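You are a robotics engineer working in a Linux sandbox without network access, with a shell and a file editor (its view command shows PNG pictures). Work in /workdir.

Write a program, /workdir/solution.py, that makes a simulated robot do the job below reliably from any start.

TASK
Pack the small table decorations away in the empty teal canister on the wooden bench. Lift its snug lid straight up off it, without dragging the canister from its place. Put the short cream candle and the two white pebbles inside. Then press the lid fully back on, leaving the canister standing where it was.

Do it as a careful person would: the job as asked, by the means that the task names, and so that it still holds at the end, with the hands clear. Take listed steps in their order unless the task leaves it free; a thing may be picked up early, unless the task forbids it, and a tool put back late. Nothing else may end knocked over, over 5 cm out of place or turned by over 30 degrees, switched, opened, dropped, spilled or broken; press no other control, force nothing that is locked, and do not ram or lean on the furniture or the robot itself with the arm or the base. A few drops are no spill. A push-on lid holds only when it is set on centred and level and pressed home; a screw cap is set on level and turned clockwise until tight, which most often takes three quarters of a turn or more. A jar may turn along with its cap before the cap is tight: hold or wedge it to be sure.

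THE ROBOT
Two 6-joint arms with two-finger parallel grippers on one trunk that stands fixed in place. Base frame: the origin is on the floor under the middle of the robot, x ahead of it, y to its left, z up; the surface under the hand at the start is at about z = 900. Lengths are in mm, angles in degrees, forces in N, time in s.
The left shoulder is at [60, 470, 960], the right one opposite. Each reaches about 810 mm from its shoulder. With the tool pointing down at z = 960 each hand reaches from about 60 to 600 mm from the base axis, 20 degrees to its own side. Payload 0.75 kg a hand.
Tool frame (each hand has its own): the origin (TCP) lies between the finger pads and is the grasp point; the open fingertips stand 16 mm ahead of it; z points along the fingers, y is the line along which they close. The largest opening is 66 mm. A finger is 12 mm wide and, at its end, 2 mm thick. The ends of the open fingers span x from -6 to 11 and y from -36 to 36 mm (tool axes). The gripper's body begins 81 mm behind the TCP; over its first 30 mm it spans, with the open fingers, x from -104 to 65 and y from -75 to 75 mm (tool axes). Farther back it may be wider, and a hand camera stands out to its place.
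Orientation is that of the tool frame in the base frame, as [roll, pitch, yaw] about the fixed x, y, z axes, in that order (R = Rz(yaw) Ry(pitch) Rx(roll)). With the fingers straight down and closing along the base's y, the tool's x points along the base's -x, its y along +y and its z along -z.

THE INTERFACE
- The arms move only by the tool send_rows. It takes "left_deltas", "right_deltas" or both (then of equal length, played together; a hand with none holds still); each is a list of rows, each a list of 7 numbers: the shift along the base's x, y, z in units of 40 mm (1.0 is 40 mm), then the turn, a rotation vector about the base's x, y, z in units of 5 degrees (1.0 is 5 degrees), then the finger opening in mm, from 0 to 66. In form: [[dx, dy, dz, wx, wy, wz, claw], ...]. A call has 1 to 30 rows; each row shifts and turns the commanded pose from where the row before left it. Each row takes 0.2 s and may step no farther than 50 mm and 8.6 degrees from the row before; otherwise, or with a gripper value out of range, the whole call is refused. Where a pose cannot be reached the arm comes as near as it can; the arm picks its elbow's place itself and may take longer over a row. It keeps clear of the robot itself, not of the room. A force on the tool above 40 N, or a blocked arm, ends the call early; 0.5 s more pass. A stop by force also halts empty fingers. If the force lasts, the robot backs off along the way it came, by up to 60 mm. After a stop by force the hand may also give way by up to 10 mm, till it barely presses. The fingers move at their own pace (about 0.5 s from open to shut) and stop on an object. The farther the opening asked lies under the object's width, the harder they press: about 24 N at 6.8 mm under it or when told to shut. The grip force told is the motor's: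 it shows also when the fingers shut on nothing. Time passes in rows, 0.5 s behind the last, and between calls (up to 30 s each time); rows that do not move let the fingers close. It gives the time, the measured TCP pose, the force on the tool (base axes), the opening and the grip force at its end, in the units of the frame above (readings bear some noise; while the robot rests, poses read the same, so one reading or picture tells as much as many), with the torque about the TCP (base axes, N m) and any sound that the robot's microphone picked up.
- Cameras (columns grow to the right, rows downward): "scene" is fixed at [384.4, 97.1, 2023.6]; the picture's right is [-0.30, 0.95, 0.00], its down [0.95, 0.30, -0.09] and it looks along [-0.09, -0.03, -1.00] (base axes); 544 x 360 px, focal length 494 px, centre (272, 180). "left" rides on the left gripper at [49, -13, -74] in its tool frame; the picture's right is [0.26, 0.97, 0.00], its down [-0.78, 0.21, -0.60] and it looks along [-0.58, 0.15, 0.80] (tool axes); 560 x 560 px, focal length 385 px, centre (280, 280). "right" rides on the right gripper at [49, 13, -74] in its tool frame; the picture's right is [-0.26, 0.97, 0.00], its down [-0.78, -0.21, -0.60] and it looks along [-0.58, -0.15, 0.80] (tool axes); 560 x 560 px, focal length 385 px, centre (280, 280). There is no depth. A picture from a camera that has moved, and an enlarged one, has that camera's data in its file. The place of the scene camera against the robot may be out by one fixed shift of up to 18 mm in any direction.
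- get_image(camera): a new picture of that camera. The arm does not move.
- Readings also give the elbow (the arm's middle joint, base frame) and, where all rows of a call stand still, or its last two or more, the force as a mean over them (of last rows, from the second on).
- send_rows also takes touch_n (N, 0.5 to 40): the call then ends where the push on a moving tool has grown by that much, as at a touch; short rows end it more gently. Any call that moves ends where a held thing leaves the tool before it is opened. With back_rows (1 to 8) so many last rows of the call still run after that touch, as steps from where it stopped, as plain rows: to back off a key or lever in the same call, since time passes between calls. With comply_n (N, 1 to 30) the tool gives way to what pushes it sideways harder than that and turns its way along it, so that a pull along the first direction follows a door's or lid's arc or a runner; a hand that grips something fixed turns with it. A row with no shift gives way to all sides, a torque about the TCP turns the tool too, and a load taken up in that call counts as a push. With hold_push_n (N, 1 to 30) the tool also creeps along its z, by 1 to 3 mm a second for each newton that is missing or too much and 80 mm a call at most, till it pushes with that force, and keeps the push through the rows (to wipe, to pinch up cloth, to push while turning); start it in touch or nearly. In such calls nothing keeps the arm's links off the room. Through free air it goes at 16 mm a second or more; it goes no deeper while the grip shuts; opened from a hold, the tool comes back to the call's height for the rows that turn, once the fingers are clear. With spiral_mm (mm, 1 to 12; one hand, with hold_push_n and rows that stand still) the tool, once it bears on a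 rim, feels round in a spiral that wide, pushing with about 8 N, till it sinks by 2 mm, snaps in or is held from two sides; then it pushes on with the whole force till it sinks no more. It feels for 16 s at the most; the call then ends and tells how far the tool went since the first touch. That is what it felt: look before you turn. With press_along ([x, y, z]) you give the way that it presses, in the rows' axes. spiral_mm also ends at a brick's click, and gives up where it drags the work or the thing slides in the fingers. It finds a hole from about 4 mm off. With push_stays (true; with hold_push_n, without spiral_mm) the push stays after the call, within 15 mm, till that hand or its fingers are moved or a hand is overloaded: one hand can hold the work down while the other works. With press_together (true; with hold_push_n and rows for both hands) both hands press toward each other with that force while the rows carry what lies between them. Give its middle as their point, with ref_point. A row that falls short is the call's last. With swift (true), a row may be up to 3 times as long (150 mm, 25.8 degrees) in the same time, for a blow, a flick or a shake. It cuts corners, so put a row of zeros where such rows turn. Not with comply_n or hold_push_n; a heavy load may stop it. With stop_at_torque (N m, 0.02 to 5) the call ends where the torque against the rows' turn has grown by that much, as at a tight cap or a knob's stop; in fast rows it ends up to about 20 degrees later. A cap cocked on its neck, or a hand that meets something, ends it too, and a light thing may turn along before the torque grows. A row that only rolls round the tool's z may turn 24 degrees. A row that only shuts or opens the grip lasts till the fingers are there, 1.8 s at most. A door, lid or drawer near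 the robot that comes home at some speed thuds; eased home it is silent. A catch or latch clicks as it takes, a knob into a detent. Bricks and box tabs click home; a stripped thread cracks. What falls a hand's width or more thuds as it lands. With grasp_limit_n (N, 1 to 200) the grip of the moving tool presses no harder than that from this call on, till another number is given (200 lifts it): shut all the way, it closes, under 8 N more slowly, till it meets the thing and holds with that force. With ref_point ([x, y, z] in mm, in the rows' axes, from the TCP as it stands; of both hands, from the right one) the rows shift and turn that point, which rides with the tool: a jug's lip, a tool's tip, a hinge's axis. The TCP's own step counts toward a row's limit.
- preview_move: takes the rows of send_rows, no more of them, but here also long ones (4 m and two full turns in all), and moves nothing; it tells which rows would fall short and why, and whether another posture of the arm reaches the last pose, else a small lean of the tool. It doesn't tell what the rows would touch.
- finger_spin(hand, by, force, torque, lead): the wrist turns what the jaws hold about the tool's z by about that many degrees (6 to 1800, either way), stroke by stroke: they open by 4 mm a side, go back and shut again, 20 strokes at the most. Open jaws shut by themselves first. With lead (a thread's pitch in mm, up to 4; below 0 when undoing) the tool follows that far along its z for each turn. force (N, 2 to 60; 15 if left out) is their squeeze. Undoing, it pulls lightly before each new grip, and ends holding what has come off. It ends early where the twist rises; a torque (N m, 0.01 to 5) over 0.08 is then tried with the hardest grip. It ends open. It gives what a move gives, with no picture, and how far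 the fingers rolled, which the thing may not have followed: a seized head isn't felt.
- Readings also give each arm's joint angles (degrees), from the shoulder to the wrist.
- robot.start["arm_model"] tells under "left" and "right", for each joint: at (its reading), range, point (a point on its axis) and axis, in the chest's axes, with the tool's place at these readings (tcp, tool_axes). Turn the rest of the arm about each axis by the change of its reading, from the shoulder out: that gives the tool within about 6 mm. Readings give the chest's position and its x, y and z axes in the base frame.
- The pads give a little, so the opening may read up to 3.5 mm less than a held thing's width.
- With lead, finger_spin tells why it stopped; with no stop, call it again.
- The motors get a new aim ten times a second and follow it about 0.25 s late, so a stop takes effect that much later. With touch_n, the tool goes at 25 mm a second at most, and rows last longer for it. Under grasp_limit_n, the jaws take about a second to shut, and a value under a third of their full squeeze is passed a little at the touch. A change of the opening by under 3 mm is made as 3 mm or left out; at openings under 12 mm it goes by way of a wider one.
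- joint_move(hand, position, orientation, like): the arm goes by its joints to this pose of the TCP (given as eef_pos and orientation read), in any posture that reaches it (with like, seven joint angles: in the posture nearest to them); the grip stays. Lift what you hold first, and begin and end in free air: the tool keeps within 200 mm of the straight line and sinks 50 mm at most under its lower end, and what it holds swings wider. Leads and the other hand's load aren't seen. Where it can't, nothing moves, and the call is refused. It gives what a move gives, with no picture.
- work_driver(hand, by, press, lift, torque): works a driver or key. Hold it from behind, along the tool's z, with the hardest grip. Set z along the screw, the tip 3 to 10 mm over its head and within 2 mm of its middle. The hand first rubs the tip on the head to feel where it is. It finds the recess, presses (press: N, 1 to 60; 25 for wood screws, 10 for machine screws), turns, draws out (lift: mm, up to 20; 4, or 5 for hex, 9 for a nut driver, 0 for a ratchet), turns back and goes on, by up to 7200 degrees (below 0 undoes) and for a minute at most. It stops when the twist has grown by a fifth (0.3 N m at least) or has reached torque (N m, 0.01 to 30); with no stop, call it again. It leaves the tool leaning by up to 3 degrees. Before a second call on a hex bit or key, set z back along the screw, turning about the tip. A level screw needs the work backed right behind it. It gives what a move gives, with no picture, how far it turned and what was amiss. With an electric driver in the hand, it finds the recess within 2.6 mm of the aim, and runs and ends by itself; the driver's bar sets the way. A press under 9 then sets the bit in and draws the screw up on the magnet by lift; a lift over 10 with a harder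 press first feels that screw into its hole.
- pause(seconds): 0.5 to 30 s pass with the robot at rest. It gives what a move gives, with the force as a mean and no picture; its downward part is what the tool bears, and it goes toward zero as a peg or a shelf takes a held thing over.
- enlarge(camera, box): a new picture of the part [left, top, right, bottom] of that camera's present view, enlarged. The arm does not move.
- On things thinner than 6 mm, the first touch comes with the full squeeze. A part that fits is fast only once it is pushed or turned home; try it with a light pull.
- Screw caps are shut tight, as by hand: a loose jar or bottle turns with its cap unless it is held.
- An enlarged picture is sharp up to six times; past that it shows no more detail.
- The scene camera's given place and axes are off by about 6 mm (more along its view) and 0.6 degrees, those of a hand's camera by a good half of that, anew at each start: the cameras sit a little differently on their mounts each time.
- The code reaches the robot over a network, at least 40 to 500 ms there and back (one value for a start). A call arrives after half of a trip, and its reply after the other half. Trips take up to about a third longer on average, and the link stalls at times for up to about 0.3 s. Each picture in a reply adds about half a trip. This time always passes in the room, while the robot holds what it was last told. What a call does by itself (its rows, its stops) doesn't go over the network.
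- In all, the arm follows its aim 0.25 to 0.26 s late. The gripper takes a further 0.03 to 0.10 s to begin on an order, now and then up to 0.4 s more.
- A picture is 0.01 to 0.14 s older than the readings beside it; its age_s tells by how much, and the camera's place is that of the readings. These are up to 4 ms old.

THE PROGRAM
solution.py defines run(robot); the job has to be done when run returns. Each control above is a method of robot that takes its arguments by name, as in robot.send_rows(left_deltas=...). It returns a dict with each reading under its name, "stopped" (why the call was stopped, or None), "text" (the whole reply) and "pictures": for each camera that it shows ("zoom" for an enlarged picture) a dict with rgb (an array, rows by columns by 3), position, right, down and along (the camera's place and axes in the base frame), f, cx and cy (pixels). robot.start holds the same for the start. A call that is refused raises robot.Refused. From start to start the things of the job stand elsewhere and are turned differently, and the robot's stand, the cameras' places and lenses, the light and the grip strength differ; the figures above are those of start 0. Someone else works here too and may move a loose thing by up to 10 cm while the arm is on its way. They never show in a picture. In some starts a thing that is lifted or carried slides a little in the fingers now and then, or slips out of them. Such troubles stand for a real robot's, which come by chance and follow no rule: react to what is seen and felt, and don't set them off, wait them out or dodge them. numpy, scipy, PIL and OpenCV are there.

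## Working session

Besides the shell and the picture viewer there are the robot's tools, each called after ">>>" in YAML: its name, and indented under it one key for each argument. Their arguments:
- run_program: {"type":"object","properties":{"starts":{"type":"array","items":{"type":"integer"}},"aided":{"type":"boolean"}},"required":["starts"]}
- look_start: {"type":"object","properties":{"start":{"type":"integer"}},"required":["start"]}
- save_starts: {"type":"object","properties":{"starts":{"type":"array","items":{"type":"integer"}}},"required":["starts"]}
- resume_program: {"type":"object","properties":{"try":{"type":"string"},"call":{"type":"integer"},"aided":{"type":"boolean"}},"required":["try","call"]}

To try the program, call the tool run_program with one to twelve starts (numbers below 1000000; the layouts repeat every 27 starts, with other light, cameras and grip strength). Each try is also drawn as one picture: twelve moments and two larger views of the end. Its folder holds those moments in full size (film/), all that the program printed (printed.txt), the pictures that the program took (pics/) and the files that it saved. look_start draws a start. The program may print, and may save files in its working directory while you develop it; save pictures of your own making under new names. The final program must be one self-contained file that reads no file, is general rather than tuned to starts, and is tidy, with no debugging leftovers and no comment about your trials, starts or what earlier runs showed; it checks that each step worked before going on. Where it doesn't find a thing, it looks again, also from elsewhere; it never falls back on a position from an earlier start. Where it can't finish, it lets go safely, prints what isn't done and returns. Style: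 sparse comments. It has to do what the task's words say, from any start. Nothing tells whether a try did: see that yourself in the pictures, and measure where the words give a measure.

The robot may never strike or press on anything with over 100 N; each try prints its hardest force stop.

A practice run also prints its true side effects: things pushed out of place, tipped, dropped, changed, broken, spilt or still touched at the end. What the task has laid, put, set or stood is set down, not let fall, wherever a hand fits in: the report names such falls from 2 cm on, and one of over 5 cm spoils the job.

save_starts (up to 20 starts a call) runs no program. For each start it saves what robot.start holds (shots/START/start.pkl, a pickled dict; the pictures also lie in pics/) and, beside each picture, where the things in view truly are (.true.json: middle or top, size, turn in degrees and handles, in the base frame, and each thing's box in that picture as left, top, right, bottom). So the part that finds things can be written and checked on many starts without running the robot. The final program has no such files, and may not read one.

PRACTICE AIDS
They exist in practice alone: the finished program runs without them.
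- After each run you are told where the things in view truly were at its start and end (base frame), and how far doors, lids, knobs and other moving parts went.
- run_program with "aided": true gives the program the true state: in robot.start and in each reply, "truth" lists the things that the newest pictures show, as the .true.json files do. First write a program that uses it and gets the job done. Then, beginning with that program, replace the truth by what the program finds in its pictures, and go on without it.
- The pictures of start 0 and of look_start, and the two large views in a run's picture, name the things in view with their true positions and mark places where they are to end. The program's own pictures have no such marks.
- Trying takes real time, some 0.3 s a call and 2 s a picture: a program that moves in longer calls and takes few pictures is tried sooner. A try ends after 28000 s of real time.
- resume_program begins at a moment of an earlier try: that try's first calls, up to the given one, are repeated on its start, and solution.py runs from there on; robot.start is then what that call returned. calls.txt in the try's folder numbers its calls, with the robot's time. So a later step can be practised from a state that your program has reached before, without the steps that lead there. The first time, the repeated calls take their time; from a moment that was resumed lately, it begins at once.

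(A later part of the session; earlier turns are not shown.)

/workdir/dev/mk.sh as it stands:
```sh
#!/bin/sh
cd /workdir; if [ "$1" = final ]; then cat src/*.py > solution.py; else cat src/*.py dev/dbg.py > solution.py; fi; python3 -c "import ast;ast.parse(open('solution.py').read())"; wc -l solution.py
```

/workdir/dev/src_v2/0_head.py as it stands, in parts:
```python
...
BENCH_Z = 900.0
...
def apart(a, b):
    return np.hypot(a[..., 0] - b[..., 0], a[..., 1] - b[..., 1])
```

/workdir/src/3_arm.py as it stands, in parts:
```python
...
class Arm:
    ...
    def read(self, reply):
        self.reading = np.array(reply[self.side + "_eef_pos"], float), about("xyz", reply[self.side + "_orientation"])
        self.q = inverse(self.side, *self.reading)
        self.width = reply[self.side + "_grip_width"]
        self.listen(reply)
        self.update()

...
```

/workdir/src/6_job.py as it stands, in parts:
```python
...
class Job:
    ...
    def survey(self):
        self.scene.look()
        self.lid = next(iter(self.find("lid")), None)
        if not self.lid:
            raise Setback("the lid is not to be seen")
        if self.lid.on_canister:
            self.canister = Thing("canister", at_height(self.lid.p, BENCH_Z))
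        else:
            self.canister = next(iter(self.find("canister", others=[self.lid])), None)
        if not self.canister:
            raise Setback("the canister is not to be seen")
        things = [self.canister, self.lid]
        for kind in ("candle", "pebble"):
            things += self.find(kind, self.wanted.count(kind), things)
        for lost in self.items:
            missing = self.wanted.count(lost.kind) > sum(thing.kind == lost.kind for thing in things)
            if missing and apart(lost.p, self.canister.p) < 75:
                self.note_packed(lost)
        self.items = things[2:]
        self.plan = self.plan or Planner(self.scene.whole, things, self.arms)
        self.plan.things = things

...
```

```bash
cd /workdir; python3 - <<'EOF'
J='src/6_job.py'
s=open(J).read()
s=s.replace("if missing and apart(lost.p, self.canister.p) < 75:", "if missing and apart(lost.p, self.canister.p) < 75 and lost.p[2] > BENCH_Z + 70:")
open(J,'w').write(s)
EOF
dev/mk.sh
```

```text
1268 solution.py
```

>>> run_program:
  starts: [0,1,3,4,6,9]

```text
start 0: the program ran to its end; ended at 406 s after 242 calls; force stops 0; side effects: none; picture: runs/019_start0/film.png
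truly, at the start (base frame, mm): canister middle [418.0, -47.0, 967.0], turned 51.0 degrees; candle middle [466.0, 338.0, 934.0], turned -105.0 degrees; pebble middle [391.0, 198.0, 910.0], turned 38.0 degrees; pebble middle [310.0, 74.0, 911.0], turned 123.0 degrees; ramekin middle [590.0, -500.0, 923.0], turned -90.0 degrees; dip dish middle [580.0, 620.0, 915.0], turned -90.0 degrees; sponge middle [590.0, -630.0, 916.0]; dinner plate middle [650.0, 420.0, 912.0], turned -90.0 degrees
truly, at the end (base frame, mm): canister middle [418.0, -47.0, 967.0], turned 51.0 degrees; pebble middle [389.0, -65.0, 916.0], turned 153.0 degrees; pebble middle [411.0, -22.0, 915.0], turned 148.0 degrees; ramekin middle [590.0, -500.0, 923.0], turned -90.0 degrees; dip dish middle [580.0, 620.0, 915.0], turned -90.0 degrees; sponge middle [590.0, -630.0, 916.0]; dinner plate middle [650.0, 420.0, 912.0], turned -90.0 degrees; lid middle [418.0, -47.0, 1043.0], turned 51.0 degrees
 p[317.4  61.7 919.3] swing-40 lean25
 274.7    lower to [317.4  61.7 918.3] off [ 0.7 -0.3  1.2] 935.9 932.1 929.9 924.5 922.2 919.5 919.4 919.4 919.4 919.4
 278.1 set_grip 42 -> 42.1 z920.5
 294.6   sight#17 right pebble [319.1  59.4 910.4] m1.00 yaw83 sz[40.2 26.2] d [ 0.9 -0.2  0. ] reg[0.  0.1 0. ]
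 298.0   sight#18 right pebble [319.6  60.5 910.4] m1.00 yaw83 sz[40.9 26.6] d [0.4 1.1 0. ] reg[-0.1  0.1 -0.4]
 306.3    lower to [319.5  61.3 921.3] off [-0.1 -1.  -1.7] 942.1 938.1 933.8 931.7 925.2 919.6
 307.8 set_grip 0 -> 25.4 z919.5
 310.1 pick right pebble w25.4 c0.0 p[319.5  61.6 948.9] swing30 lean11
 310.1 way_in c12.0 p[408.9 -17.  998.8] swing58 lean32 item[-9.4 27.3 90.3]
 315.6   sight#19 right canister [417.7 -41.2 900. ] m0.79 d [0.5 0.1 0. ] reg[ 0.1 -0.3  0. ]
 315.6 way_in c12.0 p[409.4 -16.9 998.8] swing58 lean32 item[-9.4 27.4 90.3]
 326.4    lower to [409.4 -16.9 998.8] off [-0.5  1.  -2.4] 1020.8 1011.9 1009.7 1005.5 996.4
 327.7 set_grip 32 -> 32.3 z995.3
 329.2 set_grip 13 -> 13.3 z994.9
 340.6 survey canister [417.1 -41.  900. ] m0.95 | lid [ 397.5 -230.6  900. ] m0.95
 347.4   sight#20 right canister [417.4 -41.2 902.8] m1.00 d [ 0.3 -0.1  2.8] reg[-0.   0.1  0. ]
 349.6   sight#21 right canister [416.6 -40.9 902.6] m1.00 d [-0.8  0.3 -0.2] reg[ 0.1  0.1 -0. ]
 354.9   sight#22 right lid [ 398.3 -230.2  900.1] m0.96 d [0.8 0.4 0.1] reg[-0.2 -0.3 -0.8]
 357.4   sight#23 right lid [ 397.4 -230.4  899.9] m0.96 d [-0.9 -0.2 -0.1] reg[ 0.1  0.  -0. ]
 366.4    lower to [ 395.5 -231.3  949.7] off [0.3 0.4 0.4] 973.7 970.9 966.4 961.7 956.6 954.2 950.0
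 367.9 set_grip 0 -> 19.8 z949.1
 372.3 pick right lid w19.8 c0.0 p[ 395.5 -230.3  991.8] swing-10 lean25
 377.3   held#24 lid [ 417.2  -40.6 1057.2] m0.91 dhold [-0.2 -0.5  0.2] tilt [-0.2 -0.1  0.1]  reg[-0.   0.   0.1]
 387.1    lower to [ 414.6  -41.8 1077.8] off [0.1 0.3 0.6] 1098.6 1095.3 1092.8 1089.4 1086.8 1084.5 1080.4 1078.4
 388.1    push 2 moved [-0.4 -0.6 -5.1] lid z 1024.0173138852008
 389.0    >> ['heard: snap']  p [ 414.6  -42.1 1072.8] w 19.8
 389.0    push 4 moved [-0.2 -0.7 -5.5] lid z 1023.591476169231
 390.5 set_grip 36 -> 35.3 z1069.4
 391.5    push 6 moved [ 0.8 -2.2 -8.9] lid z 
 392.5    push 8 moved [ 0.8 -2.2 -9. ] lid z 
 393.4    push 10 moved [ 0.7 -2.5 -9. ] lid z 
 396.3 set_grip 66 -> 65.7 z1069.9
 398.4   sight#25 right lid [ 417.7  -40.3 1023.3] m0.96 d [ 1.5  1.4 -0.3] reg[-0. -0. -0.]
The decorations are packed and the lid is on.
END t 405.9 cpu 46

start 1: the program ran to its end; ended at 411 s after 269 calls; force stops 0; side effects: none; picture: runs/019_start1/film.png
truly, at the start (base frame, mm): canister middle [460.0, -49.0, 967.0], turned -162.0 degrees; candle middle [567.0, 165.0, 934.0], turned 51.0 degrees; pebble middle [546.0, 86.0, 910.0], turned 38.0 degrees; pebble middle [488.0, 114.0, 911.0], turned -174.0 degrees
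truly, at the end (base frame, mm): canister middle [460.0, -49.0, 967.0], turned -160.0 degrees; candle middle [465.0, -49.0, 938.0], turned 3.0 degrees; pebble middle [455.0, -12.0, 921.0], turned -14.0 degrees; pebble middle [432.0, -31.0, 918.0], turned -165.0 degrees
g40 lean25
 282.4    lower to [385.9  79.9 920. ] off [1.2 0.8 1.8] 942.5 939.8 935.3 932.2 928.0 922.3 921.5 921.9 921.6 921.7 921.8
 284.7 set_grip 45 -> 44.8 z922.3
 299.1   sight#18 right pebble [384.7  81.8 910.4] m0.98 yaw19 sz[41.  26.7] d [-2.3  1.   0. ] reg[0.1 0.  0. ]
 301.7   sight#19 right pebble [384.1  81.5 910.4] m0.95 yaw18 sz[40.8 26.6] d [-0.5 -0.4  0. ] reg[0.1 0.1 0.1]
 310.1    lower to [381.5  80.1 920.9] off [0.5 0.3 0.3] 941.7 939.5 937.3 932.0 928.2 924.8 921.2
 311.6 set_grip 0 -> 25.3 z921.9
 313.6 pick right pebble w25.3 c0.0 p[383.7  81.6 949.9] swing-30 lean32
 313.6 way_in c13.0 p[ 438.6  -26.1 1002.1] swing58 lean36 item[-7.8 27.9 90.7]
 319.9   sight#20 right canister [445.  -52.4 902.4] m1.00 d [-0.8 -0.3  2.4] reg[-0.  -0.  -0.2]
 319.9 way_in c13.2 p[ 437.7  -26.4 1004.4] swing58 lean36 item[-7.8 27.9 90.7]
 331.2    lower to [ 437.7  -26.4 1004.4] off [-1.  -0.5  0.3] 1026.5 1022.5 1018.4 1013.0 1008.7 1004.8
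 332.9 set_grip 32 -> 32.0 z1003.0
 334.3 set_grip 13 -> 13.8 z1003.1
 345.3 survey canister [445.7 -51.  900. ] m0.95 | lid [ 443.9 -242.6  900. ] m1.00
 352.2   sight#21 right canister [444.2 -51.7 902.8] m1.00 d [-1.5 -0.7  2.8] reg[-0.  0.  0.]
 354.2   sight#22 right canister [444.1 -51.5 902.8] m1.00 d [-0.1  0.2 -0. ] reg[ 0. -0. -0.]
 360.5   sight#23 right lid [ 444.7 -242.1  899.5] m0.97 d [ 0.8  0.5 -0.5] reg[-0.2 -0.  -0.1]
 363.0   sight#24 right lid [ 444.2 -242.3  900.3] m0.97 d [-0.4 -0.2  0.7] reg[-0.1  0.  -0.1]
 371.1    lower to [ 441.9 -244.2  949.8] off [-0.1  0.5  0.6] 972.7 967.6 964.1 961.8 957.8 953.7 950.4
 372.6 set_grip 0 -> 20.2 z950.6
 376.8 pick right lid w20.2 c0.0 p[ 443.5 -243.6  992.3] swing10 lean30
 381.6   held#25 lid [ 444.6  -52.8 1049. ] m0.73 dhold [-0.4 -0.5  1. ] tilt [-0. -0.  0.]  reg[-0.1 -0.1 -0.1]
 391.6    lower to [ 441.7  -52.7 1079.7] off [ 1.   0.1 -0.6] 1106.4 1102.9 1092.1 1093.9 1099.0 1092.7 1086.4 1088.2 1079.1
 392.5    >> ['heard: snap']  p [ 442.6  -52.2 1073.7] w 20.2
 392.5    push 2 moved [-0.1  0.4 -5.4] lid z 1022.7067986379445
 394.8 set_grip 36 -> 36.2 z1073.6
 395.6    push 4 moved [ -1.1  -0.5 -10.2] lid z 
 396.4    push 6 moved [ -1.2  -0.6 -10.3] lid z 
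 397.3    push 8 moved [ -1.4  -0.7 -10.4] lid z 
 398.1    push 10 moved [ -1.5  -0.8 -10.4] lid z 
 401.2 set_grip 66 -> 65.9 z1069.2
 403.3   sight#26 right lid [ 445.3  -51.5 1023.3] m0.93 d [0.9 0.2 0.6] reg[-0.  0.  0.]
The decorations are packed and the lid is on.
END t 410.6 cpu 43

start 3: the program ran to its end; ended at 443 s after 271 calls; force stops 0; side effects: none; picture: runs/019_start3/film.png
truly, at the start (base frame, mm): canister middle [415.0, -9.0, 967.0], turned 157.0 degrees; candle middle [388.0, 309.0, 934.0], turned 169.0 degrees; pebble middle [411.0, 238.0, 910.0], turned -39.0 degrees; pebble middle [420.0, 115.0, 911.0], turned -40.0 degrees; ramekin middle [590.0, -450.0, 923.0], turned -90.0 degrees; sponge middle [590.0, -580.0, 916.0]; dip dish middle [580.0, 670.0, 915.0], turned -90.0 degrees; dinner plate middle [650.0, 470.0, 912.0], turned -90.0 degrees
truly, at the end (base frame, mm): canister middle [415.0, -9.0, 967.0], turned 157.0 degrees; candle middle [434.0, -14.0, 938.0], turned 124.0 degrees; pebble middle [420.0, 23.0, 918.0], turned 103.0 degrees; ramekin middle [590.0, -450.0, 923.0], turned -90.0 degrees; sponge middle [590.0, -580.0, 916.0]; dinner plate middle [650.0, 470.0, 912.0], turned -90.0 degrees
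5
 308.5    lower to [310.  -79.3 919.1] off [-0.1  1.4  3.4] 932.8 931.0 926.9 922.1 921.3 920.6 920.7 920.6 922.5
 311.9 set_grip 46 -> 46.5 z924.1
 327.4   sight#18 right pebble [312.1 -81.5 910.4] m1.00 yaw161 sz[39.  30.9] d [ 0.3 -2.3  0. ] reg[ 0.1  0.1 -0.1]
 330.1   sight#19 right pebble [312.4 -81.2 910.4] m1.00 yaw160 sz[39.7 30.9] d [0.4 0.3 0. ] reg[ 0.1 -0.1 -0.1]
 339.0    lower to [313.2 -81.4 921.3] off [ 0.2 -0.4 -0.3] 947.1 943.5 938.3 934.5 929.8 924.9 921.0
 340.5 set_grip 0 -> 29.0 z919.8
 342.7 pick right pebble w29.0 c0.0 p[313.6 -82.1 946.1] swing-70 lean10
 342.7 way_in c15.1 p[ 407.8   19.8 1014.1] swing43 lean32 item[ -4.1  29.9 104.7]
 351.1   sight#20 right canister [411.3  -9.1 902. ] m0.96 d [-0.3 -1.   2. ] reg[ 0.3 -0.1 -0.1]
 351.1 way_in c15.5 p[ 407.5   18.8 1016. ] swing43 lean32 item[ -4.1  29.9 104.7]
 362.3    lower to [ 407.5   18.8 1016. ] off [ 0.1  0.1 -0.1] 1034.3 1030.1 1031.1 1026.1 1020.3 1016.0
 363.8 set_grip 35 -> 35.4 z1013.2
 365.3 set_grip 16 -> 16.3 z1012.9
 376.9 survey canister [411.6  -8.  900. ] m0.68 | lid [ 413.1 -197.5  900. ] m1.00
 384.3   sight#21 right canister [411.3  -9.2 902.3] m0.98 d [-0.3 -1.2  2.3] reg[-0.   0.   0.1]
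 386.4   sight#22 right canister [411.5  -8.8 902.4] m1.00 d [0.2 0.4 0.1] reg[-0.1 -0.   0.1]
 391.7   sight#23 right lid [ 412.9 -196.9  900. ] m0.97 d [-0.2  0.5  0. ] reg[ 0.1 -0.1 -0.2]
 394.2   sight#24 right lid [ 412.4 -197.5  900.4] m0.96 d [-0.6 -0.6  0.3] reg[ 0.1  0.1 -0. ]
 404.4    lower to [ 410.  -199.4  949.9] off [1.5 0.2 0.2] 972.9 969.6 965.8 961.4 957.4 952.4 951.4 950.1
 405.9 set_grip 0 -> 19.6 z949.7
 410.6 pick right lid w19.6 c0.0 p[ 409.4 -199.3  991.6] swing-0 lean30
 415.7   held#25 lid [ 410.8   -8.9 1063.9] m0.72 dhold [-0.2 -0.1  0.5] tilt [-0.4  0.5  0.2]  reg[-0.  0.  0.]
 424.5    lower to [ 409.4  -10.8 1078. ] off [ 0.3 -0.2  0.5] 1093.1 1089.1 1087.6 1086.5 1082.3 1080.8 1078.5
 425.5    push 2 moved [-0.3 -0.4 -5. ] lid z 1023.9181443282065
 426.4    >> ['heard: snap']  p [ 409.3  -11.3 1072.9] w 19.6
 426.4    push 4 moved [-0.4 -0.3 -5.6] lid z 1023.3068333085073
 428.0 set_grip 36 -> 34.5 z1069.1
 428.9    push 6 moved [-0.5 -0.2 -9.4] lid z 
 429.8    push 8 moved [-0.5 -0.3 -9.4] lid z 
 430.7    push 10 moved [-0.5 -0.4 -9.4] lid z 
 433.2 set_grip 66 -> 65.8 z1069.7
 435.4   sight#26 right lid [ 411.6   -8.1 1023. ] m0.95 d [ 0.6  1.4 -0.3] reg[-0.1 -0.1  0. ]
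The decorations are packed and the lid is on.
END t 443.1 cpu 43

start 4: the program ran to its end; ended at 550 s after 284 calls; force stops 0; side effects: none; picture: runs/019_start4/film.png
truly, at the start (base frame, mm): canister middle [359.0, -47.0, 967.0], turned 82.0 degrees; candle middle [494.0, 245.0, 934.0], turned 8.0 degrees; pebble middle [498.0, 129.0, 910.0], turned -61.0 degrees; pebble middle [419.0, 267.0, 911.0], turned -174.0 degrees; ramekin middle [640.0, -500.0, 923.0], turned -90.0 degrees; dip dish middle [630.0, 620.0, 915.0], turned -90.0 degrees; lid middle [359.0, -47.0, 1043.0], turned 82.0 degrees; sponge middle [640.0, -630.0, 916.0]
truly, at the end (base frame, mm): canister middle [357.0, -47.0, 967.0], turned 82.0 degrees; candle middle [379.0, -53.0, 938.0], turned -87.0 degrees; pebble middle [360.0, -82.0, 916.0], turned 170.0 degrees; pebble middle [325.0, -46.0, 919.0], turned -9.0 degrees; ramekin middle [640.0, -500.0, 923.0], turned -90.0 degrees; sponge middle [640.0, -630.0, 916.0]; lid middle [357.0, -47.0, 1043.0], turned 84.0 degrees; dip dish middle [630.0, 620.0, 915.0], turned -90.0 degrees
n25
 384.8    lower to [348.6  99.9 920.3] off [ 0.9 -1.7  1.6] 939.8 935.3 931.8 927.9 924.0 922.0 921.8 921.7 921.7 921.9
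 388.3 set_grip 46 -> 46.1 z922.8
 407.4   sight#19 right pebble [355.4 102.5 910.4] m0.71 yaw11 sz[41.1 31.2] d [5.2 4.6 0. ] reg[ 0.  -0.1 -0.1]
 411.2   sight#20 right pebble [354.9 101.1 910.4] m0.67 yaw11 sz[40.6 31. ] d [-0.5 -1.3  0. ] reg[0.2 0.2 0.3]
 425.0    lower to [350.5  99.2 920.2] off [ 1.4 -0.6 -0.4] 938.1 937.4 933.4 928.7 926.6 923.4 921.7 919.8
 426.8 set_grip 0 -> 29.2 z919.9
 429.4 pick right pebble w28.8 c0.0 p[352.9  98.7 945.6] swing-40 lean40
 429.4 way_in c12.7 p[ 344.1  -32.  1009.7] swing43 lean28 item[-5.2 25.7 99.7]
 435.3   sight#21 right canister [351.2 -58.1 901.8] m0.88 d [ 2.  -1.1  1.8] reg[0.  0.  0.1]
 435.3 way_in c13.1 p[ 346.2  -33.1 1011.4] swing43 lean28 item[-5.1 25.8 99.7]
 452.3    lower to [ 346.2  -33.1 1011.4] off [-0.1 -0.8 -1.6] 1032.5 1029.3 1027.0 1023.2 1014.0 1012.8 1013.1 1009.9
 454.3 set_grip 36 -> 36.0 z1008.9
 456.2 set_grip 17 -> 16.9 z1009.2
 468.7 survey canister [349.2 -57.  900. ] m0.52 | lid [ 412.8 -246.3  900. ] m0.95
 478.4   sight#22 right canister [351.  -58.3 902.6] m1.00 d [ 1.8 -1.4  2.6] reg[0.  0.2 0.1]
 481.3   sight#23 right canister [350.8 -57.3 902.7] m0.93 d [-0.3  1.1  0.2] reg[ 0.  -0.1  0. ]
 486.4   sight#24 right lid [ 412.8 -245.6  899.4] m0.98 d [-0.1  0.7 -0.6] reg[ 0.1 -0.3  0.3]
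 490.1   sight#25 right lid [ 413.2 -246.6  900.4] m0.96 d [ 0.5 -1.   1. ] reg[-0.   0.1 -0.1]
 501.8    lower to [ 413.1 -246.7  950.3] off [ 0.6 -0.6  0.1] 977.1 972.6 967.2 962.7 957.7 955.2 950.4
 503.6 set_grip 0 -> 19.4 z949.5
 509.3 pick right lid w19.4 c0.0 p[ 412.7 -248.4  991.5] swing-0 lean15
 515.0   held#26 lid [ 350.   -56.1 1056.2] m0.90 dhold [-0.2 -0.4  0.6] tilt [-0.2  0.2  0.1]  reg[-0.   0.1  0.1]
 528.4    lower to [ 350.   -57.6 1078.3] off [ 0.6 -0.1 -0.1] 1099.3 1095.9 1093.2 1090.4 1087.3 1084.2 1082.3 1078.2
 529.7    >> ['heard: snap']  p [ 350.4  -58.3 1073.3] w 19.4
 529.7    push 2 moved [-0.2 -0.6 -4.9] lid z 1023.7466819002559
 532.0 set_grip 35 -> 35.6 z1072.9
 533.4    push 4 moved [-0.3 -1.1 -9.2] lid z 
 534.6    push 6 moved [-0.3 -1.1 -9.3] lid z 
 535.9    push 8 moved [-0.3 -1.1 -9.4] lid z 
 537.1    push 10 moved [-0.4 -1.2 -9.5] lid z 
 540.4 set_grip 66 -> 65.5 z1071.3
 542.8   sight#27 right lid [ 351.3  -57.  1023.1] m0.96 d [ 0.3  1.1 -0.7] reg[ 0. -0. -0.]
The decorations are packed and the lid is on.
END t 550.1 cpu 47

start 6: the program ran to its end; ended at 457 s after 254 calls; force stops 0; side effects: none; picture: runs/019_start6/film.png
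truly, at the start (base frame, mm): canister middle [362.0, -14.0, 967.0], turned 95.0 degrees; candle middle [433.0, 89.0, 934.0], turned -21.0 degrees; pebble middle [350.0, 101.0, 910.0], turned -129.0 degrees; pebble middle [271.0, 121.0, 911.0], turned 65.0 degrees; ramekin middle [590.0, -500.0, 923.0], turned -90.0 degrees; dip dish middle [580.0, 620.0, 915.0], turned -90.0 degrees; sponge middle [590.0, -630.0, 916.0]; fifth drink can ring pull middle [595.0, 752.0, 1014.0], turned to -0.0 degrees (shut 0.0, open 100.0); dinner plate middle [650.0, 420.0, 912.0], turned -90.0 degrees; drink can middle [590.0, 750.0, 958.0], turned -70.0 degrees
truly, at the end (base frame, mm): canister middle [378.0, -16.0, 967.0], turned 130.0 degrees; candle middle [363.0, -19.0, 926.0], turned -106.0 degrees; pebble middle [369.0, 18.0, 920.0], turned 177.0 degrees; pebble middle [400.0, 9.0, 916.0], turned 149.0 degrees; ramekin middle [590.0, -500.0, 923.0], turned -90.0 degrees; dip dish middle [580.0, 620.0, 915.0], turned -90.0 degrees; sponge middle [590.0, -630.0, 916.0]; dinner plate middle [650.0, 420.0, 912.0], turned -90.0 degrees
truly, parts that move: fifth drink can ring pull turns from 0 (shut) to 100 (open) degrees: -0 at the start, -0 to -0 on the way, -0 at the end
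49.7] swing-70 lean25
 314.5 place c4.2 p[303.2  59.9 920.9] swing60 lean25
 327.2    lower to [303.2  59.9 919.9] off [ 0.5 -0.5  0.4] 937.2 937.4 928.2 925.0 923.9 920.3
 329.5 set_grip 42 -> 42.0 z920.4
 344.9   sight#20 right pebble [305.5  58.7 910.4] m1.00 yaw1 sz[41.  26.4] d [-0.2 -1.2  0. ] reg[-0.2  0.3  0.3]
 347.7   sight#21 right pebble [305.9  59.3 910.4] m1.00 yaw0 sz[41.1 26.5] d [0.4 0.5 0. ] reg[-0.1 -0.1  0.1]
 356.8    lower to [304.8  59.2 921.2] off [ 0.1 -1.2 -1.7] 944.6 941.7 937.7 934.3 928.6 924.0 919.5
 358.3 set_grip 0 -> 23.9 z919.4
 360.5 pick right pebble w23.9 c0.0 p[303.5  60.2 951.7] swing-61 lean21
 360.5 way_in c11.7 p[373.9  -0.9 997.1] swing58 lean32 item[-12.5  26.7  88.4]
 368.6   sight#22 right canister [384.7 -25.9 902.3] m0.82 d [-0.5 -0.8  2.3] reg[-0.2  0.2  0. ]
 368.6 way_in c12.0 p[373.4  -1.7 999.4] swing58 lean32 item[-12.5  26.7  88.4]
 377.9    lower to [373.4  -1.7 999.4] off [-0.4 -1.1  0.1] 1020.1 1015.5 1010.3 999.5
 379.9 set_grip 31 -> 31.0 z997.4
 381.2 set_grip 12 -> 12.0 z997.5
 392.7 survey canister [385.2 -25.1 900. ] m0.99 | lid [ 368.2 -214.   900. ] m1.00
 399.4   sight#23 right canister [383.9 -26.1 902.1] m1.00 d [-1.3 -1.   2.1] reg[0.  0.1 0.1]
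 401.4   sight#24 right canister [384.4 -25.1 902.1] m1.00 d [0.5 1.  0. ] reg[-0. -0.  0.]
 405.9   sight#25 right lid [ 368.7 -213.1  899.2] m0.96 d [ 0.6  0.9 -0.8] reg[-0.  -0.   0.1]
 408.5   sight#26 right lid [ 368.4 -214.   899.8] m0.95 d [-0.3 -0.9  0.6] reg[0.1 0.2 0.1]
 417.5    lower to [ 367.1 -215.6  949.5] off [ 0.4 -0.4 -1.5] 971.6 967.8 962.2 957.5 953.7 950.5 948.0
 419.0 set_grip 0 -> 19.8 z947.6
 423.6 pick right lid w19.8 c0.0 p[ 367.2 -216.2  988.9] swing11 lean25
 428.7   held#27 lid [ 382.9  -22.1 1057.5] m0.90 dhold [-0.5 -0.1 -0.4] tilt [-0.4 -0.2  0.2]  reg[-0.  -0.1 -0.1]
 438.4    lower to [ 382.8  -26.6 1075.4] off [ 0.4  0.3 -1.8] 1098.9 1093.1 1092.1 1089.0 1085.9 1084.5 1080.3 1073.6
 439.3    >> ['heard: snap']  p [ 383.4  -26.1 1070.2] w 19.8
 439.3    push 2 moved [ 0.2  0.2 -3.5] lid z 1022.8794462494177
 441.8 set_grip 36 -> 35.7 z1070.1
 442.7    push 4 moved [ 0.2  0.  -4.6] lid z 
 443.6    push 6 moved [ 0.2  0.  -4.8] lid z 
 444.6    push 8 moved [ 0.2  0.  -4.8] lid z 
 445.5    push 10 moved [ 0.3  0.  -4.9] lid z 
 448.0 set_grip 66 -> 65.7 z1071.4
 450.1   sight#28 right lid [ 384.5  -24.6 1023. ] m0.95 d [0.1 0.5 0.1] reg[-0. -0. -0.]
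The decorations are packed and the lid is on.
END t 456.9 cpu 54

start 9: the program ran to its end; ended at 602 s after 341 calls; force stops 0; side effects: none; picture: runs/019_start9/film.png
truly, at the start (base frame, mm): candle middle [586.0, 216.0, 934.0], turned -89.0 degrees; pebble middle [457.0, 81.0, 910.0], turned 156.0 degrees; pebble middle [538.0, 61.0, 911.0], turned -82.0 degrees; lid middle [489.0, -142.0, 1043.0], turned -71.0 degrees
truly, at the end (base frame, mm): canister middle [489.0, -143.0, 967.0], turned -70.0 degrees; candle middle [481.0, -130.0, 938.0], turned -58.0 degrees; pebble middle [517.0, -155.0, 914.0], turned 10.0 degrees; pebble middle [538.0, 61.0, 911.0], turned -82.0 degrees; lid middle [482.0, -331.0, 922.0], turned -88.0 degrees; dip dish middle [680.0, 620.0, 915.0], turned -90.0 degrees
5 29.5] | pebble [453.6  73.8 910.5] m1.00 yaw156 sz[37.5 26.1]
 173.8   sight#11 left pebble [454.2  73.8 910.5] m1.00 yaw157 sz[41.3 26.7] d [ 0.6 -0.1  0. ] reg[-0.4  0.3 -1. ]
 176.4   sight#12 left pebble [453.9  73.7 910.5] m1.00 yaw157 sz[41.2 26.7] d [-0.3 -0.1  0. ] reg[ 0.1 -0.1 -0.1]
 184.2    lower to [452.   74.6 921.2] off [1.4 0.5 1. ] 945.1 941.5 936.9 932.3 930.1 924.2 922.2
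 185.6 set_grip 0 -> 24.0 z922.7
 187.7 pick left pebble w24.0 c0.0 p[453.4  73.3 953.1] swing20 lean25
 187.7 place c1.2 p[427.3 -20.5 922.5] swing-40 lean25
 195.3    lower to [427.3 -20.5 921.5] off [0.4 0.7 0.8] 934.3 934.9 929.0 922.3
 197.7 set_grip 42 -> 42.0 z925.0
 214.1   sight#13 right pebble [428.3 -20.8 910.4] m1.00 yaw85 sz[40.4 26.3] d [ 0.3 -1.5  0. ] reg[-0.2 -0.5  0.1]
 218.4   sight#14 right pebble [428.3 -19.7 910.4] m1.00 yaw85 sz[40.7 26.5] d [-0.   1.1  0. ] reg[-0.1 -0.6 -0.1]
 224.7    lower to [428.2 -19.9 921.3] off [ 0.4 -2.1  0.1] 939.4 934.2 932.0 929.8 921.4
 226.1 set_grip 0 -> 24.8 z921.1
 228.1 pick right pebble w24.8 c0.0 p[427.9 -21.9 954.8] swing31 lean16
 228.1 way_in c11.2 p[ 510.2 -161.8  995.4] swing-58 lean32 item[ 27.4 -11.3  85.7]
 236.6   sight#15 right canister [ 486.8 -153.6  902.2] m1.00 d [-0.5 -1.3  2.2] reg[-0.7 -0.1 -0.2]
 236.6 way_in c11.5 p[ 509.7 -163.1  997.6] swing-58 lean32 item[ 27.4 -11.4  85.7]
 246.3    lower to [ 509.7 -163.1  997.6] off [ 0.1 -0.4 -3.3] 1019.6 1013.3 1005.4 1003.8 994.3
 247.5 set_grip 32 -> 31.0 z992.7
 249.1 set_grip 13 -> 13.0 z991.4
   !! survey the lid is not to be seen
Trying again: the lid is not to be seen.
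   !! survey the lid is not to be seen
Trying again: the lid is not to be seen.
   !! survey the lid is not to be seen
Trying again: the lid is not to be seen.
   !! survey the lid is not to be seen
Trying again: the lid is not to be seen.
   !! survey the lid is not to be seen
Trying again: the lid is not to be seen.
   !! survey the lid is not to be seen
Trying again: the lid is not to be seen.
   !! survey the lid is not to be seen
Trying again: the lid is not to be seen.
   !! survey the lid is not to be seen
Trying again: the lid is not to be seen.
   !! survey the lid is not to be seen
Trying again: the lid is not to be seen.
   !! survey the lid is not to be seen
Trying again: the lid is not to be seen.
   !! survey the lid is not to be seen
Stopped: the lid is not to be seen.
Not done: a pebble is not in the canister; the lid is not pressed back on.
END t 601.5 cpu 106
```

```bash
cd /workdir; sed -n 1,50p runs/019_start6/printed.txt | cut -c1-220; echo; grep -n "survey\|set_height" runs/019_start9/printed.txt | cut -c1-250 | head; ls runs/019_start9/pics | head -80
```

```text
   0.0 set_height [0.  0.  5.3]
   0.0 survey canister [368.  -23.3 900. ] m0.00 | lid [ 368.   -23.3 1021. ] m0.99 | candle [440.9  81.5 930. ] m0.98 | pebble [275.5 114.3 910.5] m1.00 yaw66 sz[35.6 29.3] | pebble [355.4  93.5 910.5] m1.00 yaw52 sz[37
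  13.8   sight#1 right lid [ 368.1  -22.7 1022.4] m0.96 d [0.1 0.6 1.4] reg[ 1.7 -9.4  6.5]
  16.6   sight#2 right lid [ 367.9  -23.  1023. ] m0.95 d [-0.2 -0.3  0.6] reg[ 0.5 -0.6 -1.7]
  27.0    lower to [ 367.2  -23.9 1072.8] off [ 0.3  0.1 -0.1] 1095.9 1097.5 1086.8 1083.6 1079.0 1078.3 1074.1 1072.8
  28.6 set_grip 0 -> 19.6 z1072.6
  30.1    >> ['heard: pop']  p [ 366.7  -23.2 1086.5] w 19.6
  33.2 pick right lid w19.6 c0.0 p[ 368.4  -24.7 1119.1] swing0 lean22
  33.2 place c0.0 p[ 367.9 -213.2  949.6] swing-0 lean20
  38.2   held#3 lid [ 369.8 -213.4  922.8] m0.93 dhold [-2.  -0.2 -0.8] tilt [-0.1  0.1  0.1]  reg[-0.6 -2.3 -3.8]
  45.3    lower to [ 366.4 -214.2  947.2] off [0.1 0.5 0.5] 967.0 963.4 959.0 955.2 950.5 947.8
  48.2 set_grip 38 -> 37.6 z947.7
  54.3 survey canister [368.7 -23.1 900. ] m1.00 | lid [ 368.2 -214.   900. ] m1.00 | candle [440.9  81.5 930. ] m0.98 | pebble [275.5 114.3 910.5] m1.00 yaw66 sz[35.6 29.3] | pebble [355.4  93.4 910.5] m1.00 yaw51 sz[37
  61.8   sight#4 left candle [440.9  79.6 930. ] m0.91 d [ 0.1 -1.9  0. ] reg[-6.1 -4.9 -2.9]
  64.6   sight#5 left candle [440.5  80.  930. ] m0.76 d [-0.5  0.4  0. ] reg[ 0.9 -1.1  0.7]
  73.9    lower to [439.3  81.7 962.7] off [ 0.4  1.2 -0.2] 985.4 978.9 976.1 971.2 967.1 962.5
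  75.4 set_grip 0 -> 42.6 z962.1
  77.6 pick left candle w42.6 c0.0 p[438.5  83.5 990.9] swing-10 lean25
  77.6 place c3.2 p[326.9 161.9 962.1] swing0 lean25
  81.6   held#6 candle [326.  162.3 953.6] m0.99 dhold [ 0.4 -0.1 -2.5] tilt [-0.2 -1.7  0.1]  reg[-0.5  1.2 -1. ]
  93.2    lower to [328.7 160.3 959. ] off [-0.  -0.9  2.8] 978.6 977.1 973.2 968.5 965.8 962.8 961.8 961.7 961.6 961.3 961.8
  95.7 set_grip 61 -> 60.6 z962.6
 111.7   sight#7 right candle [329.8 160.1 930.2] m0.74 d [0.8 1.5 0. ] reg[-0.7 -1.6 -3.3]
 119.0   sight#8 right candle [329.9 160.8 930.2] m0.59 d [0.1 0.7 0. ] reg[-0.4  0.1 -1.1]
 126.7    lower to [326.1 156.6 961.5] off [-9.6 -7.8 32.3] 994.3 993.0 992.9 993.8
 128.0 set_grip 66 -> 65.5 z994.2
   !! pick the fingers missed the candle
Trying again: the fingers missed the candle.
 140.1 survey canister [385.6 -25.5 900. ] m1.00 | lid [ 368.2 -214.   900. ] m1.00 | candle [329.4 158.2 930. ] m0.98 | pebble [275.5 114.3 910.5] m1.00 yaw66 sz[35.4 29.2] | pebble [355.3  93.3 910.5] m1.00 yaw51 sz[38
 152.7   sight#9 right candle [329.9 161.1 930. ] m0.69 d [0.5 2.9 0. ] reg[ 0.1 -0.1 -0.1]
 157.8   sight#10 right candle [329.9 161.1 930. ] m0.69 d [0. 0. 0.] reg[-0.9 -0.1 -1. ]
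   !! pick the candle is not where it was
Trying again: the candle is not where it was.
 171.7 survey canister [385.5 -25.5 900. ] m1.00 | lid [ 368.2 -214.   900. ] m1.00 | candle [329.4 158.2 930. ] m0.98 | pebble [275.5 114.2 910.5] m1.00 yaw66 sz[35.5 29.2] | pebble [355.3  93.3 910.5] m1.00 yaw51 sz[38
 184.2   sight#11 right candle [329.3 159.6 930. ] m0.75 d [-0.   1.4  0. ] reg[0.1 0.  0.1]
 189.3   sight#12 right candle [329.5 160.4 930. ] m0.71 d [0.2 0.8 0. ] reg[ 0.  -0.1  0.1]
 200.1    lower to [327.7 156.  961.8] off [ 0.2 -1.2 -0.9] 979.3 975.8 973.6 971.4 969.0 964.5 961.0
 201.7 set_grip 0 -> 42.4 z961.0
 203.8 pick right candle w42.4 c0.0 p[327.4 155.4 995.6] swing0 lean42
 203.8   held#13 candle [326.9 152.4 973.8] m0.64 dhold [  1.2  -0.7 -12.9] tilt [-0.5 -2.7  0.4]  reg[-0.1 -0.1  0.1]
 203.8 way_in c10.7 p[ 406.8  -27.4 1026.3] swing-58 lean36 item[ 16.   -2.1 104.8]
 210.8   sight#14 right canister [383.3 -25.4 903.1] m1.00 d [-2.3  0.1  3.1] reg[ 1.3 -0.7  0.5]
 210.8 way_in c11.1 p[ 404.5  -27.2 1029.4] swing-58 lean36 item[ 16.   -2.  104.8]
 222.1    lower to [ 404.5  -27.2 1029.4] off [ 0.3 -0.5  0.1] 1048.5 1044.7 1035.7 1034.5 1031.7 1029.5
 223.4 set_grip 49 -> 49.4 z1029.8
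 224.9 set_grip 30 -> 30.4 z1030.0
 234.5 survey canister [385.5 -25.5 900. ] m0.99 | lid [ 368.2 -214.   900. ] m1.00 | pebble [275.6 114.3 910.5] m1.00 yaw66 sz[35.6 29.2] | pebble [355.3  93.4 910.5] m1.00 yaw51 sz[37.8 25.1]
 244.6   sight#15 right pebble [276.5 116.1 910.5] m1.00 yaw64 sz[40.8 30.7] d [1.  1.8 0. ] reg[-0.1 -0.7 -0.4]
 248.4   sight#16 right pebble [276.3 116.3 910.5] m0.99 yaw63 sz[41.1 30.8] d [-0.2  0.2  0. ] reg[ 0.1 -0.2 -0.1]
 257.7    lower to [275.7 114.4 921.2] off [ 0.3 -0.4 -0.2] 944.9 938.9 937.9 932.1 928.7 929.3 921.0

1:   0.0 set_height [ 0.   0.  20.3]
2:   0.0 survey canister [ 486.6 -152.5  900. ] m0.00 | lid [ 486.6 -152.5 1021. ] m0.99 | candle [584.9 212.1 930. ] m0.91 | pebble [535.8  54.1 910.5] m1.00 yaw96 sz[35.5 29.5] | pebble [453.6  73.9 910.5] m1.00 yaw156 sz[37.5 26.2]
13:  59.9 survey canister [ 487.3 -152.4  900. ] m0.83 | lid [ 481.7 -345.   900. ] m0.77 | candle [584.9 212.1 930. ] m0.91 | pebble [535.8  54.1 910.5] m1.00 yaw96 sz[35.5 29.5] | pebble [453.7  73.8 910.5] m1.00 yaw156 sz[37.5 26.2]
35: 167.5 survey canister [ 487.3 -152.3  900. ] m0.80 | lid [ 481.5 -345.   900. ] m0.77 | pebble [535.8  54.1 910.5] m1.00 yaw96 sz[35.5 29.5] | pebble [453.6  73.8 910.5] m1.00 yaw156 sz[37.5 26.1]
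55:   !! survey the lid is not to be seen
57:   !! survey the lid is not to be seen
59:   !! survey the lid is not to be seen
61:   !! survey the lid is not to be seen
63:   !! survey the lid is not to be seen
65:   !! survey the lid is not to be seen
000_left.json
000_left.png
000_right.json
000_right.png
000_scene.json
000_scene.png
001_scene.json
001_scene.png
002_zoom.json
002_zoom.png
003_zoom.json
003_zoom.png
004_zoom.json
004_zoom.png
005_zoom.json
005_zoom.png
006_zoom.json
006_zoom.png
007_left.json
007_left.png
008_right.json
008_right.png
009_scene.json
009_scene.png
012_right.json
012_right.png
014_right.json
014_right.png
032_right.json
032_right.png
045_scene.json
045_scene.png
046_zoom.json
046_zoom.png
047_scene.json
047_scene.png
048_zoom.json
048_zoom.png
051_left.json
051_left.png
054_zoom.json
054_zoom.png
057_left.json
057_left.png
059_left.json
059_left.png
074_left.json
074_left.png
095_right.json
095_right.png
097_right.json
097_right.png
109_right.json
109_right.png
112_right.json
112_right.png
128_scene.json
128_scene.png
129_zoom.json
129_zoom.png
130_scene.json
130_scene.png
131_zoom.json
131_zoom.png
133_left.json
133_left.png
136_zoom.json
136_zoom.png
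138_left.json
138_left.png
141_left.json
141_left.png
166_right.json
166_right.png
169_right.json
169_right.png
182_right.json
182_right.png
196_scene.json
196_scene.png
```

View /workdir/runs/019_start9/film.png

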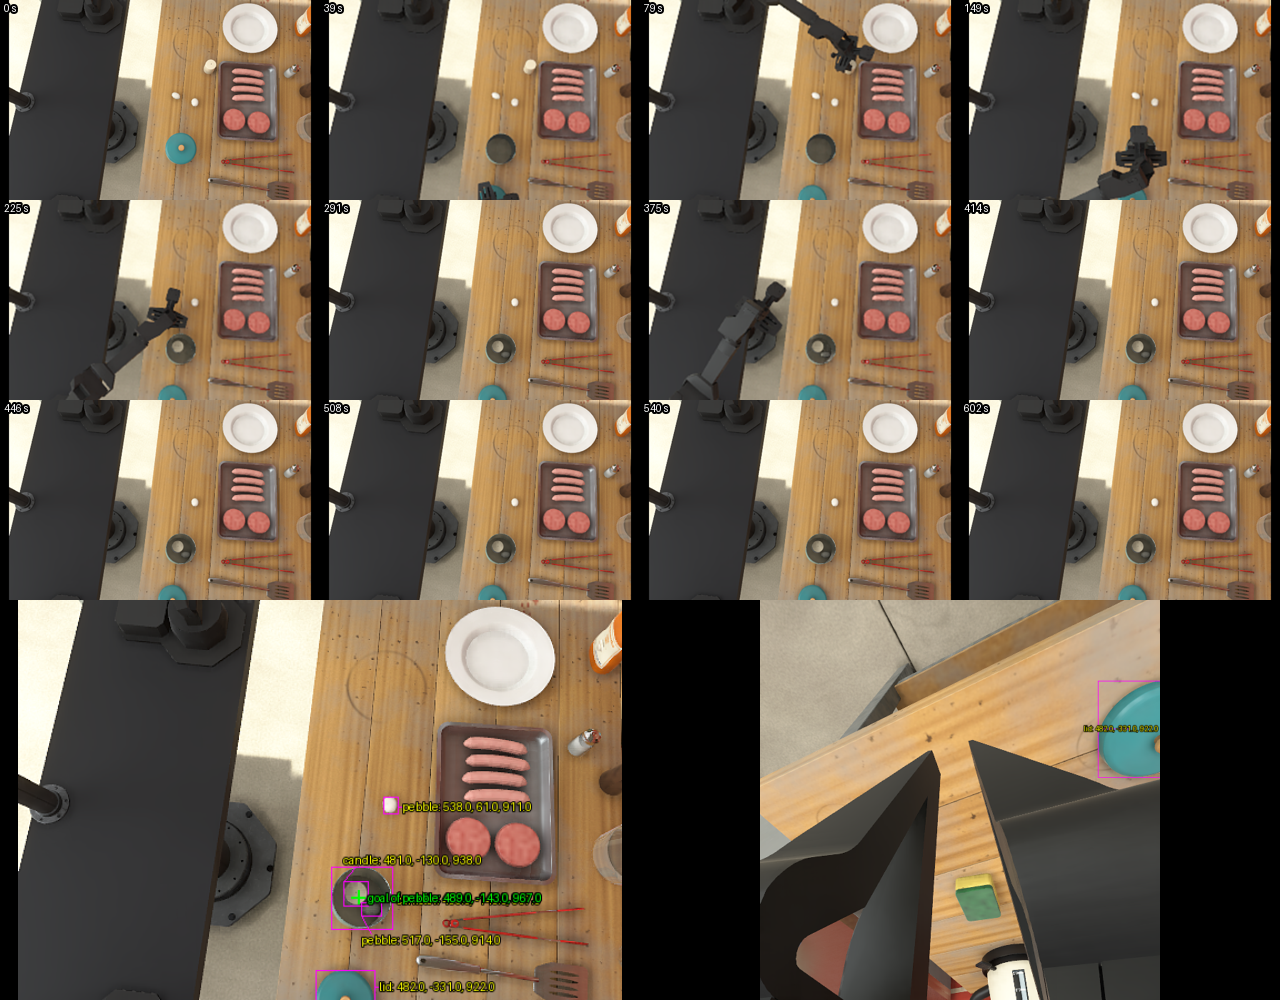

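```bash
cd /workdir; ls runs/019_start9/pics | sed -n 80,130p | grep png | tr '\n' ' '; cat dev/core.py dev/cat.py dev/pk.py; ls runs/019_start6/ | tr '\n' ' '
```

```text
196_scene.png 197_zoom.png 198_scene.png 199_zoom.png 201_left.png 203_left.png 206_left.png 208_right.png 210_right.png 213_right.png 214_scene.png 215_zoom.png 216_scene.png 217_zoom.png 219_left.png 221_left.png 223_left.png 226_right.png 228_right.png 230_right.png 231_scene.png 232_zoom.png 233_scene.png 234_zoom.png 236_left.png 238_left.png import glob,pickle,json,sys
for _f in sorted(glob.glob('/workdir/src/*.py')): exec(compile(open(_f).read(),_f,'exec'))
from PIL import Image
np.set_printoptions(precision=1,suppress=True,linewidth=160)
def load(path):
    p=json.load(open(path[:-4]+'.json'));p['rgb']=np.array(Image.open(path).convert('RGB'));return View(p)
import sys
from PIL import Image,ImageDraw
out=sys.argv[1];n=int(sys.argv[2]);fs=sys.argv[3:]
ims=[Image.open(f).convert('RGB') for f in fs]
w=max(i.width for i in ims);h=max(i.height for i in ims)
W=Image.new('RGB',(w*min(n,len(ims)),h*((len(ims)+n-1)//n)))
for k,i in enumerate(ims):
    ImageDraw.Draw(i).text((4,4),fs[k].split('/')[-1],fill='red');W.paste(i,(w*(k%n),h*(k//n)))
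if W.width>1700: W=W.resize((1700,W.height*1700//W.width),Image.LANCZOS)
W.save(out)
import pickle,sys,glob
from core import *
np.set_printoptions(precision=1,suppress=True,linewidth=200)
def pk(f):
    f_,cx,cy,png,pos,axes,clear,kind,p,ax,size=pickle.load(open(f,'rb'))
    rgb=cv2.imdecode(png,1)
    v=View(dict(rgb=rgb,f=f_,cx=cx,cy=cy),pos,axes)
    v.clear=np.unpackbits(clear)[:rgb.shape[0]*rgb.shape[1]].reshape(rgb.shape[:2]).copy()
    return v,Thing(kind,p,ax,size)
def draw(view,t,reach=6,k=2):
    im=view.rgb.copy(); im[view.clear==0]=im[view.clear==0]//2
    im=cv2.resize(im,None,fx=k,fy=k,interpolation=cv2.INTER_CUBIC)
    for s in t.solids():
        cv2.polylines(im,[np.round((np.clip(silhouette(view,s)[0],-3000,3000)*k+(k-1)/2)*16).astype(np.int32)],True,(255,0,255),1,cv2.LINE_AA,4)
    for o in outlines(view,t):
        uv,h=edges_near(view,*o,reach)
        for q,hh in zip(uv,h): cv2.circle(im,tuple(np.round((q*k+(k-1)/2)*16).astype(int).tolist()),32,(0,200,0) if hh>15 else (255,0,0),-1,cv2.LINE_AA,4)
    return im
calls.txt film film.png fit001.pkl fit001_lid.jpg fit002.pkl fit002_lid.jpg fit003.pkl fit003_held.jpg fit004.pkl fit004_candle.jpg fit005.pkl fit005_candle.jpg fit006.pkl fit006_held.jpg fit007.pkl fit007_candle.jpg fit008.pkl fit008_candle.jpg fit009.pkl fit009_candle.jpg fit010.pkl fit010_candle.jpg fit011.pkl fit011_candle.jpg fit012.pkl fit012_candle.jpg fit013.pkl fit013_held.jpg fit014.pkl fit014_canister.jpg fit015.pkl fit015_pebble.jpg fit016.pkl fit016_pebble.jpg fit017.pkl fit017_canister.jpg fit018.pkl fit018_pebble.jpg fit019.pkl fit019_pebble.jpg fit020.pkl fit020_pebble.jpg fit021.pkl fit021_pebble.jpg fit022.pkl fit022_canister.jpg fit023.pkl fit023_canister.jpg fit024.pkl fit024_canister.jpg fit025.pkl fit025_lid.jpg fit026.pkl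 fit026_lid.jpg fit027.pkl fit027_held.jpg fit028.pkl fit028_lid.jpg moves.pkl pics printed.txt solution.py trace.txt 
```

```bash
cd /workdir; P=runs/019_start9/pics; python3 dev/cat.py /tmp/a.png 3 $P/197_zoom.png $P/201_left.png $P/203_left.png $P/208_right.png $P/210_right.png $P/213_right.png; R=runs/019_start6; python3 dev/cat.py /tmp/b.png 3 $R/fit007_candle.jpg $R/fit008_candle.jpg $R/fit010_candle.jpg $R/fit012_candle.jpg $R/fit013_held.jpg $R/fit014_canister.jpg; sed -n '/^ 111/,/^ 140/p' $R/trace.txt
```

```text
 111.7 r p[ 287.    63.2 1026. ] F[2.  5.9 9.5] w65.4 lean40.2 way[ 1  1  1  1 -1 -1] bias[ 0.  -0.5  0.  -0.1  0.1  0.1] 
 115.8 r p[ 284.8   59.6 1046.2] F[-1.6 -2.7 -9.9] w65.5 lean39.8 way[ 1 -1 -1  1  1 -1] bias[-0.1 -0.6  0.1 -0.1  0.2  0.4] 
 119.0 r p[314.9 112.3 989.9] F[ 6.4 18.7 14.7] w65.5 lean40.4 way[-1  1  1 -1 -1  1] bias[-0.1 -0.3  0.1 -0.1 -0.1  0.3] 
 122.9 r p[309.9 141.1 994.5] F[ -2.3 -12.4   6.6] w65.5 lean46.0 way[ 1  1 -1 -1  1  1] bias[-0.  -0.4 -0.1  0.4  0.4  0.7] 
 123.8 r p[312.9 143.6 994.3] F[ -6.8 -21.    3. ] w65.5 lean46.3 way[-1  1 -1 -1  1  1] bias[-0.1 -0.   0.2  0.6  0.3  1.8] 
 124.8 r p[314.1 146.9 993. ] F[ -5.8 -14.7   8. ] w65.5 lean46.6 way[-1  1 -1  1 -1  1] bias[-0.1 -0.   0.5  0.7  0.1  1.7] 
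 125.8 r p[315.9 149.  992.9] F[-2.  -1.7 14.5] w65.5 lean46.8 way[-1  1 -1  1 -1  1] bias[-0.2  0.1  0.9  0.9  0.1  2. ] 
 126.7 r p[316.4 148.8 993.8] F[ -5.2 -19.7  -2.7] w65.5 lean46.8 way[0 0 0 0 0 0] bias[-0.1 -0.   0.2  0.6  0.3  1.8] 
 128.0 r p[316.4 148.9 994.2] F[ -4.5 -17.3  -2. ] w65.5 lean46.8 way[0 0 0 0 0 0] bias[-0.1 -0.   0.2  0.6  0.3  1.8] 
 129.4 r p[ 294.8  124.9 1020.8] F[ 7.2 26.1  3.2] w65.5 lean44.3 way[ 1 -1  1  0  1  1] bias[-0.1 -0.   0.2  0.6  0.3  1.8] 
 136.5 r p[ 297.9 -252.1 1162.5] F[6.2 8.8 5.1] w65.5 lean17.4 way[-1  1 -1 -1  1 -1] bias[-0.1 -0.2  0.1  0.4  0.1  0.5] 
 140.1 r p[ 303.4 -482.3 1159.6] F[ -9.7   0.9 -13.3] w65.5 lean0.5 way[-1  1 -1 -1  1 -1] bias[-0.1 -0.2  0.1  0.4  0.1  0.5] 
```

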